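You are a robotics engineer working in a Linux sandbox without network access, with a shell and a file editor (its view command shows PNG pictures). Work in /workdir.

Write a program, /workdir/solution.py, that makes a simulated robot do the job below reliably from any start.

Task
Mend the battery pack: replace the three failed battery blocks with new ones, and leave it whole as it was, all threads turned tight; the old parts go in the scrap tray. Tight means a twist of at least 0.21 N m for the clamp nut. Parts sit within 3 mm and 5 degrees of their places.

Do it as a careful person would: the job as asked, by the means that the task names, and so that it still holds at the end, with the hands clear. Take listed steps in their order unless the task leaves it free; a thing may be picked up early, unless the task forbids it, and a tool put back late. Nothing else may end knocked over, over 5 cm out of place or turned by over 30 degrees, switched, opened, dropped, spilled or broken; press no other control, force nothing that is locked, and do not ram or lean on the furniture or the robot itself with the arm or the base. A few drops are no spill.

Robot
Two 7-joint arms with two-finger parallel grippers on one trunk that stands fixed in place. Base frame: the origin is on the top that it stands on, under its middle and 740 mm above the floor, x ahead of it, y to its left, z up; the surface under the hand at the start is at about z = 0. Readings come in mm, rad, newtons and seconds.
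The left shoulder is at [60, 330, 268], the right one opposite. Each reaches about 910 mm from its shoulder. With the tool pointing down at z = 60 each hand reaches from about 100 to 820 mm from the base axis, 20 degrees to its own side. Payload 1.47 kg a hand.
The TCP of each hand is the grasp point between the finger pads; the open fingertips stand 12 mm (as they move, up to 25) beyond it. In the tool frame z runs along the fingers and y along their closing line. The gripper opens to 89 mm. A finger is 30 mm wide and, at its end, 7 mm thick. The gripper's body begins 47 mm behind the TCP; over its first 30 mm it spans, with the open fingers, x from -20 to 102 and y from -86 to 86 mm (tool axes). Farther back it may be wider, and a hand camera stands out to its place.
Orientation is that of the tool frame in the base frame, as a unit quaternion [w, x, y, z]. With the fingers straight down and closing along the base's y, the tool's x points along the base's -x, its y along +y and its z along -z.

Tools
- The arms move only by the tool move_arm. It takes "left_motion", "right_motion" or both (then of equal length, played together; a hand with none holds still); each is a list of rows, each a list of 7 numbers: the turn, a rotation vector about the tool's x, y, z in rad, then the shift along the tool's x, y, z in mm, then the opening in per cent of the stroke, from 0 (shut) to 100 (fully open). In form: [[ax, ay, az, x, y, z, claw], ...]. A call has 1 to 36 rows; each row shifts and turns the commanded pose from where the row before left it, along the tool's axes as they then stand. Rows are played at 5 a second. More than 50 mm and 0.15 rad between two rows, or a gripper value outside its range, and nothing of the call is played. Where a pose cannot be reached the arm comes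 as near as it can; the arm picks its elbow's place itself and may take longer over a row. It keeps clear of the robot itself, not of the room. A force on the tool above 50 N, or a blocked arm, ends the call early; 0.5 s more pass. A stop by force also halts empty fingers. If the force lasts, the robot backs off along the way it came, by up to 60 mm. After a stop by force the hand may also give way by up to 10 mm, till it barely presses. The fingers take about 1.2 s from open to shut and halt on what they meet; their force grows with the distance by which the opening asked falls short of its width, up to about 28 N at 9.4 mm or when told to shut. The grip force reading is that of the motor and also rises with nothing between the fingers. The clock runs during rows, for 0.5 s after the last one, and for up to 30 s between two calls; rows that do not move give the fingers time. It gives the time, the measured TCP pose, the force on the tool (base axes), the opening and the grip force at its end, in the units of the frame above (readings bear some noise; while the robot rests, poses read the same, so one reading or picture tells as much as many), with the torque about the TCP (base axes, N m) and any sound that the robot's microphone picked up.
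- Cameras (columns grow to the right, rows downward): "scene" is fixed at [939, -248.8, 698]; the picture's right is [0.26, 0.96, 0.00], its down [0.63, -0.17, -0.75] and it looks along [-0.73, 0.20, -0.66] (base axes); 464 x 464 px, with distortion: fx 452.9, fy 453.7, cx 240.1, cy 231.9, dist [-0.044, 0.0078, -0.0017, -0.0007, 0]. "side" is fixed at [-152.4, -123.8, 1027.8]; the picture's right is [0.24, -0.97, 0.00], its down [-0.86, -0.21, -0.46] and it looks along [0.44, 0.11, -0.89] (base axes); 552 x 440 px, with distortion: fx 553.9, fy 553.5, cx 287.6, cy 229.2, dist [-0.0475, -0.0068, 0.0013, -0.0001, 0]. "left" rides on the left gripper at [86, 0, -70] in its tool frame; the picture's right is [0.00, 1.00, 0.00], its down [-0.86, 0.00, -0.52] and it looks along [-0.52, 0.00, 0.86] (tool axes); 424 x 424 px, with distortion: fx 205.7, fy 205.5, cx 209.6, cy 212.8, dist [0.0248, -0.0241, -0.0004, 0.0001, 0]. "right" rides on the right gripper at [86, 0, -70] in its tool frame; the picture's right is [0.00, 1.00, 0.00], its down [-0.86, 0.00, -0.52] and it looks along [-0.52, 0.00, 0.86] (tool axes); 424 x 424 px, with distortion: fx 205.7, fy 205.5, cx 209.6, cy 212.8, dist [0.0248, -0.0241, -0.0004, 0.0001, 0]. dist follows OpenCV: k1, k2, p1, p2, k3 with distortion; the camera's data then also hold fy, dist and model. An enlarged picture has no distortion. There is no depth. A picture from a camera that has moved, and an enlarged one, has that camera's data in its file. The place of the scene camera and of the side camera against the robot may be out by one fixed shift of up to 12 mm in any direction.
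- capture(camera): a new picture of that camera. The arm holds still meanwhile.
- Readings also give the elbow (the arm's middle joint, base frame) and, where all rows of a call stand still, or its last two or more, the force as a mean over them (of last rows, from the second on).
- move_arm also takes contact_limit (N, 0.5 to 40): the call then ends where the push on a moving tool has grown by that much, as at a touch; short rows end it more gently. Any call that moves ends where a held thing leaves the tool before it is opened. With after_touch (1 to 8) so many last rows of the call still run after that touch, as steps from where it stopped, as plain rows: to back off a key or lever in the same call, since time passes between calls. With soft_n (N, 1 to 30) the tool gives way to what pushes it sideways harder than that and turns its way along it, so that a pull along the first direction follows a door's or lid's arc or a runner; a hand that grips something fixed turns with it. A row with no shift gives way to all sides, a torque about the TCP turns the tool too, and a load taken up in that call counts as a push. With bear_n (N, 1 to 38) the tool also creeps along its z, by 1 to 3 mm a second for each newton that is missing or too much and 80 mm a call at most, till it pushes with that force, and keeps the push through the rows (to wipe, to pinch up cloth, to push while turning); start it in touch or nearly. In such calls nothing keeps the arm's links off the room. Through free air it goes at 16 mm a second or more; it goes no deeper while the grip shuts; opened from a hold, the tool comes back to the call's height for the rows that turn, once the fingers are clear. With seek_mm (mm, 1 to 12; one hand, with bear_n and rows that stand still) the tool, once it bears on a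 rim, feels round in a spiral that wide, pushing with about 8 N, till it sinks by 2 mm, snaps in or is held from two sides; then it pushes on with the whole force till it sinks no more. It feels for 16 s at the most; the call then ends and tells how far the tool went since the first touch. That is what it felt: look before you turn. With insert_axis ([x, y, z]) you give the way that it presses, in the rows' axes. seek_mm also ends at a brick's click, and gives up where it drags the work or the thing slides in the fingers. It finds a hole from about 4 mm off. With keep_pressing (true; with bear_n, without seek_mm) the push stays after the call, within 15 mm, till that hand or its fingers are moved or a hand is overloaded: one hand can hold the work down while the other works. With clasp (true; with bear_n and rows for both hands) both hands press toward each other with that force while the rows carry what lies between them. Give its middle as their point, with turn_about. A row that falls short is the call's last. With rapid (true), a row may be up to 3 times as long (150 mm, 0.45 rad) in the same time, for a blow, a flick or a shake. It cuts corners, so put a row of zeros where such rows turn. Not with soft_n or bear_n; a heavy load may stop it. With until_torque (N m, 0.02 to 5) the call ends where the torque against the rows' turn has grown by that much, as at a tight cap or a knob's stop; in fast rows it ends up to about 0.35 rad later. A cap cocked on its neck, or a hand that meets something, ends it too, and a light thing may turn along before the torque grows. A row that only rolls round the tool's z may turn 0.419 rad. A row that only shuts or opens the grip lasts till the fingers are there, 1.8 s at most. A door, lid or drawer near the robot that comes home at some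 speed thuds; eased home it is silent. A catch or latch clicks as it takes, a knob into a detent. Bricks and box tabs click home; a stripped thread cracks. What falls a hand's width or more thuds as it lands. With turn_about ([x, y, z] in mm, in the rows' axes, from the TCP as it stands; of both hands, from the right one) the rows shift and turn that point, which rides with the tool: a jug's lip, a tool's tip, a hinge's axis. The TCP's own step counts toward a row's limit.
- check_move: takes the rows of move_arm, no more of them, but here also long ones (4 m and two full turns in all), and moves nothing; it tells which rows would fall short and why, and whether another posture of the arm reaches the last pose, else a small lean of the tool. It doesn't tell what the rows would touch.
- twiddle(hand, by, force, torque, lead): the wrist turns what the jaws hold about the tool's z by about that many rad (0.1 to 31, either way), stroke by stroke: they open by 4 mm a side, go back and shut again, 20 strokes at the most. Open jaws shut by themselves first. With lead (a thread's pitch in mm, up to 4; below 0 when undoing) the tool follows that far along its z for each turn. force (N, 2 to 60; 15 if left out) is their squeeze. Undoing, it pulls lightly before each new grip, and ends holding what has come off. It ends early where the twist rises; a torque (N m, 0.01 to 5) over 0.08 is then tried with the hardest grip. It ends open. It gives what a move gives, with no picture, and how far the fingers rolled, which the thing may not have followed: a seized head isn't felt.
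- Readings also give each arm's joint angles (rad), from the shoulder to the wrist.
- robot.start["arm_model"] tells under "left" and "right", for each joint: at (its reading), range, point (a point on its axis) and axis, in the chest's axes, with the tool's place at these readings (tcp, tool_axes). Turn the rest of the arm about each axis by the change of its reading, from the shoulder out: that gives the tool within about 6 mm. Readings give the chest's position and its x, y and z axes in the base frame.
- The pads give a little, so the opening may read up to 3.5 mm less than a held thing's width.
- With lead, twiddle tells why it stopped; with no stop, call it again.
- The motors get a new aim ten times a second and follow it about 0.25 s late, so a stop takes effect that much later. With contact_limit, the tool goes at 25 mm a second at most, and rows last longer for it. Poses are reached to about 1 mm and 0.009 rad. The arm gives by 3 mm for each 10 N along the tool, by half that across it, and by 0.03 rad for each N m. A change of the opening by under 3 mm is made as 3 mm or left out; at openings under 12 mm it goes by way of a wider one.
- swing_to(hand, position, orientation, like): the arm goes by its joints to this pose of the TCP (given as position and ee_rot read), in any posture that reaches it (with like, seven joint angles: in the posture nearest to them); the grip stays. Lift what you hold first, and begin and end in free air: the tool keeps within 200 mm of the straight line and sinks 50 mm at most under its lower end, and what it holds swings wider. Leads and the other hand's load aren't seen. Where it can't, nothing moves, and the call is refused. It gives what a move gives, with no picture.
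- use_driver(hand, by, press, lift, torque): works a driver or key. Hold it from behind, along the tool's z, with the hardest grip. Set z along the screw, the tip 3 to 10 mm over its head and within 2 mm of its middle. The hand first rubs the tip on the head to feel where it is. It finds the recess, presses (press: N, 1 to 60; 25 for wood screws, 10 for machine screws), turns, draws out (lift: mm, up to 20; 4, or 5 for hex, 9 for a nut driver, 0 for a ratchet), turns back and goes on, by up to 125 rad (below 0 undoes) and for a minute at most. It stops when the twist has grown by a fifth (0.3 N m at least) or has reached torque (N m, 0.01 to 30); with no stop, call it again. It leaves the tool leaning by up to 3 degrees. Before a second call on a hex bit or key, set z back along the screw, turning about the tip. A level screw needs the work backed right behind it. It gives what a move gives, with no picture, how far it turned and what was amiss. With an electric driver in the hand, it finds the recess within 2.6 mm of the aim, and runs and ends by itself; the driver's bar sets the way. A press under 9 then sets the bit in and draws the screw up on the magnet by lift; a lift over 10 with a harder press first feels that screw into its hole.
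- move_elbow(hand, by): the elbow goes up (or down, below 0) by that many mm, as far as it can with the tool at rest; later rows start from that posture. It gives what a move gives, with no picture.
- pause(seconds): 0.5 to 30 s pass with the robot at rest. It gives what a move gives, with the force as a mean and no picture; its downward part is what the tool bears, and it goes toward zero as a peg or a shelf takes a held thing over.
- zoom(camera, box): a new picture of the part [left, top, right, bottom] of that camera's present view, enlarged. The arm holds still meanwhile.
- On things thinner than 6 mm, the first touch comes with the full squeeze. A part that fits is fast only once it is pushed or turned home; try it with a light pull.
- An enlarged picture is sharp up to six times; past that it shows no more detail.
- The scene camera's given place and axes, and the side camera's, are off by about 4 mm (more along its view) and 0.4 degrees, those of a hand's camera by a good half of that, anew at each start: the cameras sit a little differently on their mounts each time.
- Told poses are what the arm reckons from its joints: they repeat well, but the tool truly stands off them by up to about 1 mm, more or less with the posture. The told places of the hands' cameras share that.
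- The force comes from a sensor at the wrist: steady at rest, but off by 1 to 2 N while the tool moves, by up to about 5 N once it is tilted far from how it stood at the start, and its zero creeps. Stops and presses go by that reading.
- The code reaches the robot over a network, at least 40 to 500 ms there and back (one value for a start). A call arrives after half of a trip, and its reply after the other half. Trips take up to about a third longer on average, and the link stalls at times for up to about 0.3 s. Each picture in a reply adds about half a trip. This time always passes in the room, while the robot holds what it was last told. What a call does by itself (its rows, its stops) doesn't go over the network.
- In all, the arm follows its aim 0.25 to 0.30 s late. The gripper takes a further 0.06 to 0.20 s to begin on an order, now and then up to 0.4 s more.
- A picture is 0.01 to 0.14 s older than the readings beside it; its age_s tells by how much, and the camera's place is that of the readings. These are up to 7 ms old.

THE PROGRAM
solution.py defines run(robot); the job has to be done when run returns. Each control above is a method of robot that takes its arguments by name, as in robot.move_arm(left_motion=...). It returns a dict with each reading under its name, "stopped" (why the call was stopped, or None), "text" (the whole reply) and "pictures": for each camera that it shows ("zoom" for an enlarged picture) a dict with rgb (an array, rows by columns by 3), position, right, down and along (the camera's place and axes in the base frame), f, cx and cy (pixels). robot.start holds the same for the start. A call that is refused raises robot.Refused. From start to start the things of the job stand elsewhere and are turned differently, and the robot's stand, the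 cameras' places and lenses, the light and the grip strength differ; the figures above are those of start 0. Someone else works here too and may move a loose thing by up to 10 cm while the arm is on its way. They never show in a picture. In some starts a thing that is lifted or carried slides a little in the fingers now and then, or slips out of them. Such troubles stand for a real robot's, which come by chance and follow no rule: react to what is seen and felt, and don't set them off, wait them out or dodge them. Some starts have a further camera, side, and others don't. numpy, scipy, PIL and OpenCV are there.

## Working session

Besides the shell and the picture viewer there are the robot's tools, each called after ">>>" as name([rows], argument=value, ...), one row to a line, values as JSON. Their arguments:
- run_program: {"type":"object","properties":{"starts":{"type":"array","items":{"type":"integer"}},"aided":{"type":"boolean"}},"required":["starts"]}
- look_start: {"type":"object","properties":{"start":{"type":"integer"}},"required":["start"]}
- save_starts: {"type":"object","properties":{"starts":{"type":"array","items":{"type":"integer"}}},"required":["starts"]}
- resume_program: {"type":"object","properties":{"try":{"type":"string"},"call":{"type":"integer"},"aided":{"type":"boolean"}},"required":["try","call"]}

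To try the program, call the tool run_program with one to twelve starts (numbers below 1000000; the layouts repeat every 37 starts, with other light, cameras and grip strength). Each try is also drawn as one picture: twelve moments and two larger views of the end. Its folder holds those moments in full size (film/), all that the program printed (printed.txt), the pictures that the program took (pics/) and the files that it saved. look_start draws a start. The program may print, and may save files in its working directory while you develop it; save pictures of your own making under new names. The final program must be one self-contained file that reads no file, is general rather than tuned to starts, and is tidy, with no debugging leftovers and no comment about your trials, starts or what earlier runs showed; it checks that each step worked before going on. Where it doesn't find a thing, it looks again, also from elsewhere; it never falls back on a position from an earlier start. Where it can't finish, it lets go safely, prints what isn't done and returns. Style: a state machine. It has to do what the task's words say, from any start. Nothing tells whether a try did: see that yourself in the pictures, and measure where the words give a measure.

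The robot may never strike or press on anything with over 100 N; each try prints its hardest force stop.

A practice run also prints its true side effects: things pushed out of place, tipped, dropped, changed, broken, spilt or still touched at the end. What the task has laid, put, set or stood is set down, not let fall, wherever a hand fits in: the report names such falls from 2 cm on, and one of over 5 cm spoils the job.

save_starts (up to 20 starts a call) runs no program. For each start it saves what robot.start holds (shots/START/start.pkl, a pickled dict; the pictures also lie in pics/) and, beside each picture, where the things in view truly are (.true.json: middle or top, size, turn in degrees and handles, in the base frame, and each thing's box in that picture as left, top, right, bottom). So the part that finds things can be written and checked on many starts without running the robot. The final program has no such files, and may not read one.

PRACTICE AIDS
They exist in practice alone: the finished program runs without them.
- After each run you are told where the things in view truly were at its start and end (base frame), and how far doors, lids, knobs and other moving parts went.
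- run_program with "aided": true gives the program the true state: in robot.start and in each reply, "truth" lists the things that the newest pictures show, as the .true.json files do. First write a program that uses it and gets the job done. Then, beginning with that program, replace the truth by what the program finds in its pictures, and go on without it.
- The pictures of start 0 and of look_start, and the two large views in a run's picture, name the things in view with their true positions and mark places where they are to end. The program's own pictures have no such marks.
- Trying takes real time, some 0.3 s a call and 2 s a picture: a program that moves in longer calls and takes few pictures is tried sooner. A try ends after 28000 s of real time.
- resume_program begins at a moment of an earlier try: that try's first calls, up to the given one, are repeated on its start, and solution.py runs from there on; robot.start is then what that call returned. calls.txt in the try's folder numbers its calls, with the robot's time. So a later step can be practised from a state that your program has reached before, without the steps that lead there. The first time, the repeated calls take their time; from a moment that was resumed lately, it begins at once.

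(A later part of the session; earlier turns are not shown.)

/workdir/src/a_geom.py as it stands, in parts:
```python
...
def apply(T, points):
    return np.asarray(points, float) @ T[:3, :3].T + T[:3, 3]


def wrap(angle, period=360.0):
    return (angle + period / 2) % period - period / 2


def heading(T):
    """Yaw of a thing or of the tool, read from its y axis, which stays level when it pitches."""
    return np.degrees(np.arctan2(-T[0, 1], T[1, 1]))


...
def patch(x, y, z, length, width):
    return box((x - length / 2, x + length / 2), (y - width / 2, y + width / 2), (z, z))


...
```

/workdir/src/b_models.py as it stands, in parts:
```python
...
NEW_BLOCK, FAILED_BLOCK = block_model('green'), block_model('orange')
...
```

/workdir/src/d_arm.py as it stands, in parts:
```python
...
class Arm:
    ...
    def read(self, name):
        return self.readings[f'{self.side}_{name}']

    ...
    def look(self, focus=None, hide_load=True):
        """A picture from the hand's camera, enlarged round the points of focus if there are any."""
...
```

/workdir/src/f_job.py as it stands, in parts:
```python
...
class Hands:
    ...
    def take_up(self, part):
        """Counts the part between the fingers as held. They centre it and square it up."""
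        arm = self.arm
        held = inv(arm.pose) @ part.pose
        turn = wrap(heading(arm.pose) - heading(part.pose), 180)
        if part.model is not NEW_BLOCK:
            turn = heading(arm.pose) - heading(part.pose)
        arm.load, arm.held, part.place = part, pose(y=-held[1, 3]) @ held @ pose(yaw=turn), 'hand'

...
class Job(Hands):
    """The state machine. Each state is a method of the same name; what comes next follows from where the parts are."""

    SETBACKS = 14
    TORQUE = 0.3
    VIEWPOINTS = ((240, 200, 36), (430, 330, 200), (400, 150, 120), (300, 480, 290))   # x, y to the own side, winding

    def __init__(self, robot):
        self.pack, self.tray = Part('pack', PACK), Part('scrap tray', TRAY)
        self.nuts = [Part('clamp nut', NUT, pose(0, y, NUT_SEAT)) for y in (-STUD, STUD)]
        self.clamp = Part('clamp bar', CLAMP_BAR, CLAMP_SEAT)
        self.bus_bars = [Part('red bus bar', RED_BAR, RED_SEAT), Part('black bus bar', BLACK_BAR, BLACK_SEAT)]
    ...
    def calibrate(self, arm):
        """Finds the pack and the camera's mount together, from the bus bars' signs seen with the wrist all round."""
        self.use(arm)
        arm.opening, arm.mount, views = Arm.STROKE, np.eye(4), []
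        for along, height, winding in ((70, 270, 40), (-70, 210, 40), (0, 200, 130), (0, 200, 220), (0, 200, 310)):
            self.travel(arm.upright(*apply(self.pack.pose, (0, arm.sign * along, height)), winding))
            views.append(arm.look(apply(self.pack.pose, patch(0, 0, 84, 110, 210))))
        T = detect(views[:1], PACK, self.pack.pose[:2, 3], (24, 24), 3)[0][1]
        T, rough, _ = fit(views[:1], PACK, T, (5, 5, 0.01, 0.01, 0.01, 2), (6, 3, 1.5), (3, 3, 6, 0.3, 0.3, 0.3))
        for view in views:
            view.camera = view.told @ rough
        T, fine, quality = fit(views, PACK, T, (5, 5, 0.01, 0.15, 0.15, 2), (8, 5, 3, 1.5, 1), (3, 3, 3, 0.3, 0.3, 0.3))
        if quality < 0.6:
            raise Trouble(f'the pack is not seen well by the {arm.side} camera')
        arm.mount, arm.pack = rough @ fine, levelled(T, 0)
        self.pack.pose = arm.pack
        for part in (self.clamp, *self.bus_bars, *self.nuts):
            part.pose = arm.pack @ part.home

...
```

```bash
        if total > 60:      # that may have eased the other one
            self.nuts[nut is self.nuts[0]].fast = False

    # -- ending

    def recover(self, _):
        """Frees the working hand: what it holds is put aside, else it opens a little and rises."""
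        arm = self.arm
        if arm.load is None and arm.opening == 0:
            arm.set_fingers(arm.width + 3.5)
        self.rise()
        if arm.load is not None:
            self.put_aside()

    def finish(self, refused):
        try:
            self.recover(None)
            for arm in self.arms:
                self.park(arm)
        except (Trouble, refused) as trouble:
            print(f'FINISH: {trouble}')
        left = [state.name.lower().replace('_', ' ') for state, _ in self.to_do()]
        print('Not done: ' + ', '.join(left) if left else 'The pack is mended.')


def run(robot):
    Job(robot).run(robot.Refused)
E
python - <<'E'
p='/workdir/src/b_models.py'; s=open(p).read()
s=s.replace("SLOT_OPENING = 28.4 ","SAFE_HEIGHT = 80                        # above every loose thing\nSLOT_OPENING = 28.4 ")
open(p,'w').write(s)
E
cat > dev/harness.py <<'E'

# ======== dev harness (not part of the final program)
import pickle, os, sys, time, traceback
np.set_printoptions(precision=2, suppress=True, linewidth=220)
LOG = open('log.txt', 'w')
def log(*a): print(*a, file=LOG, flush=True)
MODELS = {k: v for k, v in globals().items() if isinstance(v, Model)}
def mname(m): return next((k for k, v in MODELS.items() if v is m), '?')
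TRUE_NAME = {'NEW_BLOCK': 'battery block', 'FAILED_BLOCK': 'failed battery block', 'RED_BAR': 'red bus bar', 'BLACK_BAR': 'black bus bar',
             'CLAMP_BAR': 'clamp bar', 'NUT': 'clamp nut', 'TRAY': 'scrap tray', 'PACK': 'clamp bar'}
class D: calls = CALL0; truth = None; pic = 0; clock = 0.0; job = None; last = {}
def yawp(T): return np.r_[T[:3, 3], heading(T)]
class Proxy:
    def __init__(s, r): s.r = r; s.start = r.start; s.Refused = r.Refused
    def __getattr__(s, name):
        f = getattr(s.r, name)
        def call(**kw):
            D.calls += 1
            try: r = f(**kw)
            except Exception as e: log('REFUSED', name, e); raise
            if r.get('truth') is not None and name in ('capture', 'zoom'): D.truth = r['truth']
            if name == 'move_arm':
                h = 'left' if 'left_motion' in kw else 'right'; rows = np.array(kw[h + '_motion']); D.clock = r['clock']; D.last = r
                ex = [l[:150] for l in r['text'].split('\n') if not l.startswith(('left_', 'right_', 'chest', 'clock', 'stops so')) and 'joints allow' not in l]
                q = r[h + '_ee_rot']; R = Rotation.from_quat([*q[1:], q[0]]).as_matrix(); o = {k: v for k, v in kw.items() if 'motion' not in k}
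                log(f"{D.calls} {r['clock']:.1f} {h[0]} {sys._getframe(3).f_code.co_name}/{sys._getframe(2).f_code.co_name} n{len(rows)} {list(o.values()) or ''} p{r[h+'_position']} y{np.degrees(np.arctan2(-R[0,1],R[1,1])):.1f} j{np.degrees(r[h+'_joint angles'][6]):.0f}",
                    f"F{np.round(r.get(h+'_mean force', r[h+'_ft_force']),1)} T{r[h+'_ft_torque'][2]} w{r[h+'_width']}", *ex)
            elif name == 'check_move': log(D.calls, 'check', r['text'][:200])
            return r
        return call
def true_of(model, T):
    n = TRUE_NAME[mname(model)]
    c = apply(T, (0, 0, 80 if model is PACK else model.size[2] / 2))
    ts = [t for t in D.truth or [] if t['name'] == n and 'centre' in t]
    if not ts: return None
    t = min(ts, key=lambda t: np.linalg.norm(np.array(t['centre']) - c))
    e = c - t['centre']; yw = t['yaw'] + (90 if 'block' in n or model is PACK or model is TRAY else 0)
    return f"err{e} dyaw{0 if model is NUT else wrap(heading(T) - yw, 360 if model is NEW_BLOCK else 180):.1f} tilt{t.get('tilt')}"
_View = View.__init__
def view_init(s, picture, mount=np.eye(4), cover=()):
    _View(s, picture, mount, cover); D.pic += 1; s.n = D.pic
    p = {k: v for k, v in picture.items() if k != 'rgb'}; p['png'] = cv2.imencode('.png', picture['rgb'])[1]
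    os.makedirs('v', exist_ok=True)
    a = D.job.arm if D.job else None
    pickle.dump(dict(pic=p, mount=mount, cover=list(cover), truth=D.truth, tool=a and a.pose, width=a and a.width, side=a and a.side), open(f'v/{D.pic:03d}.pkl', 'wb'))
View.__init__ = view_init
_fit = fit
FITS = []
def fit(views, model, T, spread, *a, **k):
    r = _fit(views, model, T, spread, *a, **k); who = sys._getframe(1).f_code.co_name
    if who == '<listcomp>': who = sys._getframe(2).f_code.co_name
    log(f"   FIT {who} v{views[0].n} {mname(model)} q{r[2]:.2f} d{untwist(inv(T) @ r[0])}", true_of(model, r[0]) or '', f"mount{untwist(r[1])}" if model is PACK else '')
    FITS.append(dict(who=who, views=[v.n for v in views], model=mname(model), prior=T, spread=spread, args=a, result=r[0], q=r[2])); pickle.dump(FITS, open('fits.pkl', 'wb'))
    return r
_detect = detect
def detect(views, model, *a, **k):
    r = _detect(views, model, *a, **k)
    log(f"   DETECT v{views[0].n} {mname(model)}", [(round(float(s), 2), *np.round(yawp(T)[[0, 1, 3]]).astype(int).tolist()) for s, T in r[:6]])
    return r
_rise = Hands.measure_load
def measure_load(s):
    h = s.arm.held; _rise(s); log('   HELD', untwist(s.arm.held @ DOWN), 'change', untwist(inv(h) @ s.arm.held))
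Hands.measure_load = measure_load
class P(pickle.Pickler):
    def persistent_id(s, o):
        if isinstance(o, Proxy): return 'robot'
        if isinstance(o, Model): return mname(o)
        if isinstance(o, type) and o in (Job, Arm, Part, Bench, View): return o.__name__
class U(pickle.Unpickler):
    def persistent_load(s, k): return D.robot if k == 'robot' else globals()[k]
def wrap_state(name):
    f = getattr(Job, name)
    def g(s, subject):
        if sys._getframe(1).f_code.co_name == 'run':
            log(f"=== {name} {getattr(subject, 'name', getattr(subject, 'side', ''))} call {D.calls} t {D.clock:.0f}")
            P(open(f'state_{D.calls}.pkl', 'wb')).dump(s)
            if STOP and name in STOP: raise KeyboardInterrupt
        try: return f(s, subject)
        except Trouble as e: log('!!! TROUBLE', name, e); raise
    setattr(Job, name, g)
for st in State:
    if st.name not in ('FINISH', 'DONE'): wrap_state(st.name.lower())
def run(robot):
    D.robot = Proxy(robot); D.truth = robot.start.get('truth')
    if RESUME:
        job = U(open(RESUME, 'rb')).load(); D.job = job
        first = next(job.to_do()); sv = job.survey
        def once(_): job.__dict__.pop('survey')
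        job.survey = once
    else: job = Job(D.robot); D.job = job
    try:
        if 'experiment' in globals(): experiment(job)
        else: job.run(robot.Refused)
    except KeyboardInterrupt: print('stopped')
    except Exception: log(traceback.format_exc()); print(traceback.format_exc()[-600:])
    print(f'clock {D.clock:.0f} calls {D.calls}')
E
cat > build.py <<'E'
import sys,glob,argparse
ap=argparse.ArgumentParser(); ap.add_argument('--dev',action='store_true'); ap.add_argument('--resume'); ap.add_argument('--stop',default=''); ap.add_argument('--extra'); a=ap.parse_args()
s=''.join(open(f).read() for f in sorted(glob.glob('/workdir/src/*.py')))
if a.dev:
    call=int(a.resume.split('_')[-1][:-4]) if a.resume else 0
    s+=f"\nRESUME={('/workdir/'+a.resume) if a.resume else None!r}; CALL0={call}; STOP={a.stop.split(',') if a.stop else None!r}\n"+open('/workdir/dev/harness.py').read()
    if a.extra: s+='\n'+open(a.extra).read()
compile(s,'solution.py','exec'); open('/workdir/solution.py','w').write(s); print(len(s.splitlines()),'lines')
E
python build.py --dev --stop read_blocks; python -m pyflakes solution.py 2>&1 | head
```

```text
1 1.1 s move_arm
2 2.4 s move_arm
3 4.0 s move_arm
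4 5.5 s move_arm
5 5.8 s capture
6 6.2 s capture
7 8.0 s move_arm
8 9.6 s move_arm
9 9.9 s capture
10 10.4 s capture
11 12.2 s move_arm
12 13.8 s move_arm
88 104.8 s check_move
89 105.1 s check_move
90 105.4 s check_move
000_left.json
000_left.png
000_right.json
000_right.png
000_scene.json
/dev/vda        252G  1.9G   80G   3% /
1295 lines
python3.13: No module named pyflakes
```

```bash
cd /workdir; python - <<'E'
p='src/f_job.py'; s=open(p).read()
s=s.replace('''        turn = wrap(heading(arm.pose) - heading(part.pose), 180)
        if part.model is not NEW_BLOCK:
            turn = heading(arm.pose) - heading(part.pose)
''','''        turn = wrap(heading(arm.pose) - heading(part.pose), 180 if part.model.period == 360 else 360)
''')
open(p,'w').write(s)
E
sed -i 's/SETBACKS = 14/SETBACKS = 3/' src/f_job.py; python build.py --dev
```

```text
1293 lines
```

>>> run_program(starts=[0], aided=true)

```text
start 0: the program ran to its end; ended at 116 s after 46 calls; force stops 0; side effects: none; picture: runs/013_start0/film.png
truly, at the start (base frame, mm): battery block middle [201.0, 297.0, 33.0], turned -143.0 degrees; battery block middle [315.0, 53.0, 39.0], turned -90.0 degrees; battery block middle [116.0, 73.0, 33.0], turned 34.0 degrees; battery block middle [315.0, -31.0, 39.0], turned -90.0 degrees; battery block middle [315.0, -73.0, 39.0], turned -90.0 degrees; battery block middle [374.0, 286.0, 33.0], turned -106.0 degrees; clamp bar middle [315.0, -10.0, 80.0], turned -90.0 degrees; red bus bar middle [353.0, -10.0, 84.0], turned -90.0 degrees; black bus bar middle [277.0, -10.0, 84.0], turned -90.0 degrees; clamp nut middle [315.0, 130.0, 91.0], turned -90.0 degrees; clamp nut middle [315.0, -150.0, 91.0], turned -90.0 degrees; failed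 battery block middle [315.0, 95.0, 39.0], turned -90.0 degrees; failed battery block middle [315.0, 11.0, 39.0], turned -90.0 degrees; failed battery block middle [315.0, -115.0, 39.0], turned -90.0 degrees; scrap tray top [295.0, -340.0, 4.0], turned -90.0 degrees; leaflet middle [556.0, -5.0, 133.0], turned -88.0 degrees
truly, at the end (base frame, mm): battery block middle [201.0, 297.0, 33.0], turned -143.0 degrees; battery block middle [315.0, 53.0, 39.0], turned -90.0 degrees; battery block middle [116.0, 73.0, 33.0], turned 34.0 degrees; battery block middle [315.0, -31.0, 39.0], turned -90.0 degrees; battery block middle [315.0, -73.0, 39.0], turned -90.0 degrees; battery block middle [374.0, 286.0, 33.0], turned -106.0 degrees; clamp bar middle [315.0, -10.0, 80.0], turned -90.0 degrees; red bus bar middle [353.0, -10.0, 84.0], turned -90.0 degrees; black bus bar middle [277.0, -10.0, 84.0], turned -90.0 degrees; clamp nut middle [315.0, 130.0, 91.0], turned -90.0 degrees; clamp nut middle [315.0, -150.0, 91.0], turned -90.0 degrees; failed battery block middle [315.0, 95.0, 39.0], turned -90.0 degrees; failed battery block middle [315.0, 11.0, 39.0], turned -90.0 degrees; failed battery block middle [315.0, -115.0, 39.0], turned -90.0 degrees; scrap tray top [295.0, -340.0, 4.0], turned -90.0 degrees; scrap tray middle [295.0, -340.0, 20.0], turned -90.0 degrees
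CALIBRATE: the pack is not seen well by the left camera
CALIBRATE: the pack is not seen well by the left camera
CALIBRATE: the pack is not seen well by the left camera
CALIBRATE: the pack is not seen well by the left camera
Not done: calibrate, calibrate, undo nut, undo nut, lift bar, lift bar, lift bar, read blocks
clock 116 calls 46
```

```bash
cd /workdir; head -32 runs/013_start0/log.txt | cut -c1-250
```

```text
=== survey  call 0 t 0
1 1.8 l travel/fly n5  p[239.8, 200.5, 379.4] y0.5 j-131 F[ 0.   0.  -0.4] T0.02 w88.8
3 4.4 r travel/fly n6  p[239.7, -200.4, 380.1] y-0.1 j-131 F[ 0.1 -0.3  0.2] T0.0 w88.8
   DETECT v3 PACK [(0.96, 310, -16, 0), (0.35, 394, -288, -178), (0.28, 206, -208, -89), (0.27, 154, -328, -6), (0.24, 486, -12, -10), (0.18, 414, 180, 165)]
   DETECT v3 TRAY [(0.9, 296, -344, 180), (0.14, 376, 20, 53), (0.09, 468, -124, 172), (0.04, 292, 176, 93), (0.03, 656, -168, 178), (0.03, 452, 204, 93)]
   DETECT v3 NEW_BLOCK [(0.94, 198, 295, -54), (0.92, 372, 282, -17), (0.88, 115, 72, 125), (0.63, 378, 248, 37), (0.63, 320, -72, -4), (0.62, 318, 52, -4)]
=== calibrate left call 4 t 4
5 17.1 r travel/fly n15  p[330.0, -499.9, 378.6] y-92.1 j-95 F[ 0.2  0.1 -0.3] T0.01 w88.8
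6 19.5 l travel/fly n7  p[309.7, 53.0, 270.2] y-8.0 j-136 F[-0.2 -0.1  0.2] T0.01 w88.8
8 22.0 l travel/fly n6  p[308.9, -86.2, 210.2] y-19.1 j-140 F[ 0.2  0.2 -0.3] T0.01 w88.8
10 26.0 l travel/fly n13  p[309.4, -16.1, 199.4] y75.8 j-49 F[ 0.   0.2 -0.5] T0.02 w88.8
12 29.7 l travel/fly n12  p[309.8, -16.4, 199.3] y165.6 j40 F[-0.2  0.  -0.3] T0.0 w88.8
14 33.5 l travel/fly n12  p[309.1, -16.0, 199.9] y-104.3 j130 F[ 0.  -0.2 -0.1] T0.01 w88.8
   DETECT v5 PACK [(0.95, 313, -34, 0)]
   FIT calibrate v5 PACK q0.04 d[-3.56  1.21  0.   -0.   -0.   -0.25] err[ -5.56 -22.79   0.  ] dyaw-0.3 tilt0 mount[-0.25  1.07  3.23 -0.04  0.03 -0.01]
   FIT calibrate v5 PACK q0.13 d[-3.3  -8.47  0.   -0.04 -0.01  0.01] err[ -8.92 -31.19   0.  ] dyaw-0.2 tilt0 mount[-0.07 -3.61 10.16  0.12  0.14 -0.03]
!!! TROUBLE calibrate the pack is not seen well by the left camera
=== recover left call 15 t 34
=== calibrate left call 15 t 34
16 44.4 l travel/fly n34  p[309.6, 54.2, 269.8] y-7.9 j-127 F[ 0.2  0.1 -0.4] T0.0 w88.8
18 46.9 l travel/fly n6  p[310.1, -85.9, 210.4] y-18.9 j-142 F[-0.2  0.  -0.2] T0.03 w88.8
20 50.9 l travel/fly n13  p[310.0, -15.8, 200.0] y75.8 j-46 F[ 0.  -0.2 -0.2] T0.02 w88.8
22 54.4 l travel/fly n11  p[309.9, -15.9, 199.6] y165.9 j43 F[-0.1  0.1 -0.6] T0.02 w88.8
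24 58.1 l travel/fly n12  p[309.9, -16.1, 200.1] y-104.2 j133 F[ 0.1 -0.2  0.3] T0.01 w88.8
   DETECT v10 PACK [(0.95, 313, -31, 0)]
   FIT calibrate v10 PACK q0.04 d[-3.51  0.05  0.   -0.   -0.   -0.26] err[ -5.51 -20.95   0.  ] dyaw-0.3 tilt0 mount[ 0.16  1.    3.12 -0.05  0.03 -0.01]
   FIT calibrate v10 PACK q0.13 d[-2.72 -3.43  0.    0.01 -0.01 -0.5 ] err[ -8.26 -24.38   0.  ] dyaw-0.8 tilt0 mount[-2.59 -3.1   1.24 -0.12  0.31 -0.25]
!!! TROUBLE calibrate the pack is not seen well by the left camera
=== recover left call 25 t 58
=== calibrate left call 25 t 58
26 69.0 l travel/fly n34  p[309.5, 54.1, 269.5] y-8.3 j-111 F[0.4 0.4 0. ] T0.0 w88.8
28 71.4 l travel/fly n6  p[309.9, -85.7, 210.8] y-18.8 j-122 F[ 0.4 -0.1 -0.2] T0.02 w88.8
```

```bash
cd /workdir; python - <<'E'
p='src/f_job.py'; s=open(p).read()
s=s.replace('''((70, 270, 40), (-70, 210, 40), (0, 200, 130), (0, 200, 220), (0, 200, 310)):''','''((0, 290, 45), (-60, 210, 45), (0, 200, 130), (60, 210, 220), (0, 200, 310)):''')
s=s.replace('''arm.look(apply(self.pack.pose, patch(0, 0, 84, 110, 210)))''','''arm.look(apply(self.pack.pose, patch(0, 0, 84, 120, 220 if views else 360)))''')
open(p,'w').write(s)
E
python build.py --dev
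```

```text
1293 lines
```

>>> run_program(starts=[0,3], aided=true)

```text
start 0: the program ran to its end; ended at 374 s after 169 calls; force stops 0; side effects: bp minus is still touched; picture: runs/014_start0/film.png
truly, at the start (base frame, mm): battery block middle [201.0, 297.0, 33.0], turned -143.0 degrees; battery block middle [315.0, 53.0, 39.0], turned -90.0 degrees; battery block middle [116.0, 73.0, 33.0], turned 34.0 degrees; battery block middle [315.0, -31.0, 39.0], turned -90.0 degrees; battery block middle [315.0, -73.0, 39.0], turned -90.0 degrees; battery block middle [374.0, 286.0, 33.0], turned -106.0 degrees; clamp bar middle [315.0, -10.0, 80.0], turned -90.0 degrees; red bus bar middle [353.0, -10.0, 84.0], turned -90.0 degrees; black bus bar middle [277.0, -10.0, 84.0], turned -90.0 degrees; clamp nut middle [315.0, 130.0, 91.0], turned -90.0 degrees; clamp nut middle [315.0, -150.0, 91.0], turned -90.0 degrees; failed battery block middle [315.0, 95.0, 39.0], turned -90.0 degrees; failed battery block middle [315.0, 11.0, 39.0], turned -90.0 degrees; failed battery block middle [315.0, -115.0, 39.0], turned -90.0 degrees; scrap tray top [295.0, -340.0, 4.0], turned -90.0 degrees; leaflet middle [556.0, -5.0, 133.0], turned -88.0 degrees
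truly, at the end (base frame, mm): battery block middle [201.0, 297.0, 33.0], turned -143.0 degrees; battery block middle [315.0, 53.0, 39.0], turned -90.0 degrees; battery block middle [116.0, 73.0, 33.0], turned 34.0 degrees; battery block middle [315.0, -31.0, 39.0], turned -90.0 degrees; battery block middle [315.0, -73.0, 39.0], turned -90.0 degrees; battery block middle [374.0, 286.0, 33.0], turned -106.0 degrees; clamp bar middle [329.0, -530.0, 12.0], turned -180.0 degrees; red bus bar middle [376.0, -575.0, 12.0], turned -180.0 degrees; black bus bar middle [277.0, -10.0, 113.0], turned -90.0 degrees; clamp nut middle [181.0, -50.0, 15.0], turned 12.0 degrees; clamp nut middle [511.0, -350.0, 15.0], turned -51.0 degrees; failed battery block middle [315.0, 95.0, 39.0], turned -90.0 degrees; failed battery block middle [315.0, 11.0, 39.0], turned -90.0 degrees; failed battery block middle [315.0, -115.0, 39.0], turned -90.0 degrees; scrap tray top [295.0, -340.0, 4.0], turned -90.0 degrees; battery cradle middle [315.0, -10.0, 43.0], turned -90.0 degrees
LIFT_BAR: the clamp bar sits askew in the fingers
LIFT_BAR: there is no room for the black bus bar
RECOVER: there is no room for the black bus bar
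RECOVER: there is no room for the black bus bar
FINISH: there is no room for the black bus bar
Not done: read blocks, fit bar, press bar, fit bar, press bar, fit bar, start nut, start nut, tighten nut, tighten nut
clock 374 calls 169

start 3: the program ran to its end; ended at 449 s after 187 calls; force stops 0; side effects: none; picture: runs/014_start3/film.png
truly, at the start (base frame, mm): battery block middle [489.0, 30.0, 33.0], turned -147.0 degrees; battery block middle [365.0, 53.0, 39.0], turned -90.0 degrees; battery block middle [456.0, 393.0, 33.0], turned -165.0 degrees; battery block middle [365.0, -31.0, 39.0], turned -90.0 degrees; battery block middle [365.0, -73.0, 39.0], turned -90.0 degrees; battery block middle [183.0, 342.0, 33.0], turned -129.0 degrees; clamp bar middle [365.0, -10.0, 80.0], turned -90.0 degrees; red bus bar middle [403.0, -10.0, 84.0], turned -90.0 degrees; black bus bar middle [327.0, -10.0, 84.0], turned -90.0 degrees; clamp nut middle [365.0, 130.0, 91.0], turned -90.0 degrees; clamp nut middle [365.0, -150.0, 91.0], turned -90.0 degrees; failed battery block middle [365.0, 95.0, 39.0], turned -90.0 degrees; failed battery block middle [365.0, 11.0, 39.0], turned -90.0 degrees; failed battery block middle [365.0, -115.0, 39.0], turned -90.0 degrees; scrap tray top [345.0, -340.0, 4.0], turned -90.0 degrees; scrap tray middle [345.0, -340.0, 20.0], turned -90.0 degrees
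truly, at the end (base frame, mm): battery block middle [489.0, 30.0, 33.0], turned -147.0 degrees; battery block middle [365.0, 53.0, 39.0], turned -90.0 degrees; battery block middle [456.0, 393.0, 33.0], turned -165.0 degrees; battery block middle [365.0, -31.0, 39.0], turned -90.0 degrees; battery block middle [365.0, -73.0, 39.0], turned -90.0 degrees; battery block middle [183.0, 342.0, 33.0], turned -129.0 degrees; clamp bar middle [365.0, -10.0, 80.0], turned -90.0 degrees; red bus bar middle [403.0, -10.0, 84.0], turned -90.0 degrees; black bus bar middle [327.0, -10.0, 84.0], turned -90.0 degrees; clamp nut middle [224.0, -36.0, 15.0], turned 75.0 degrees; clamp nut middle [225.0, 54.0, 15.0], turned 105.0 degrees; failed battery block middle [365.0, 95.0, 39.0], turned -90.0 degrees; failed battery block middle [365.0, 11.0, 39.0], turned -90.0 degrees; failed battery block middle [365.0, -115.0, 39.0], turned -90.0 degrees; scrap tray top [345.0, -340.0, 4.0], turned -90.0 degrees; scrap tray middle [345.0, -340.0, 20.0], turned -90.0 degrees
LIFT_BAR: the clamp bar is not where it was
SURVEY: not everything is to be seen
SURVEY: not everything is to be seen
SURVEY: not everything is to be seen
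Not done: survey, lift bar, lift bar, read blocks, fit bar, start nut, start nut, tighten nut, tighten nut
clock 449 calls 187
```

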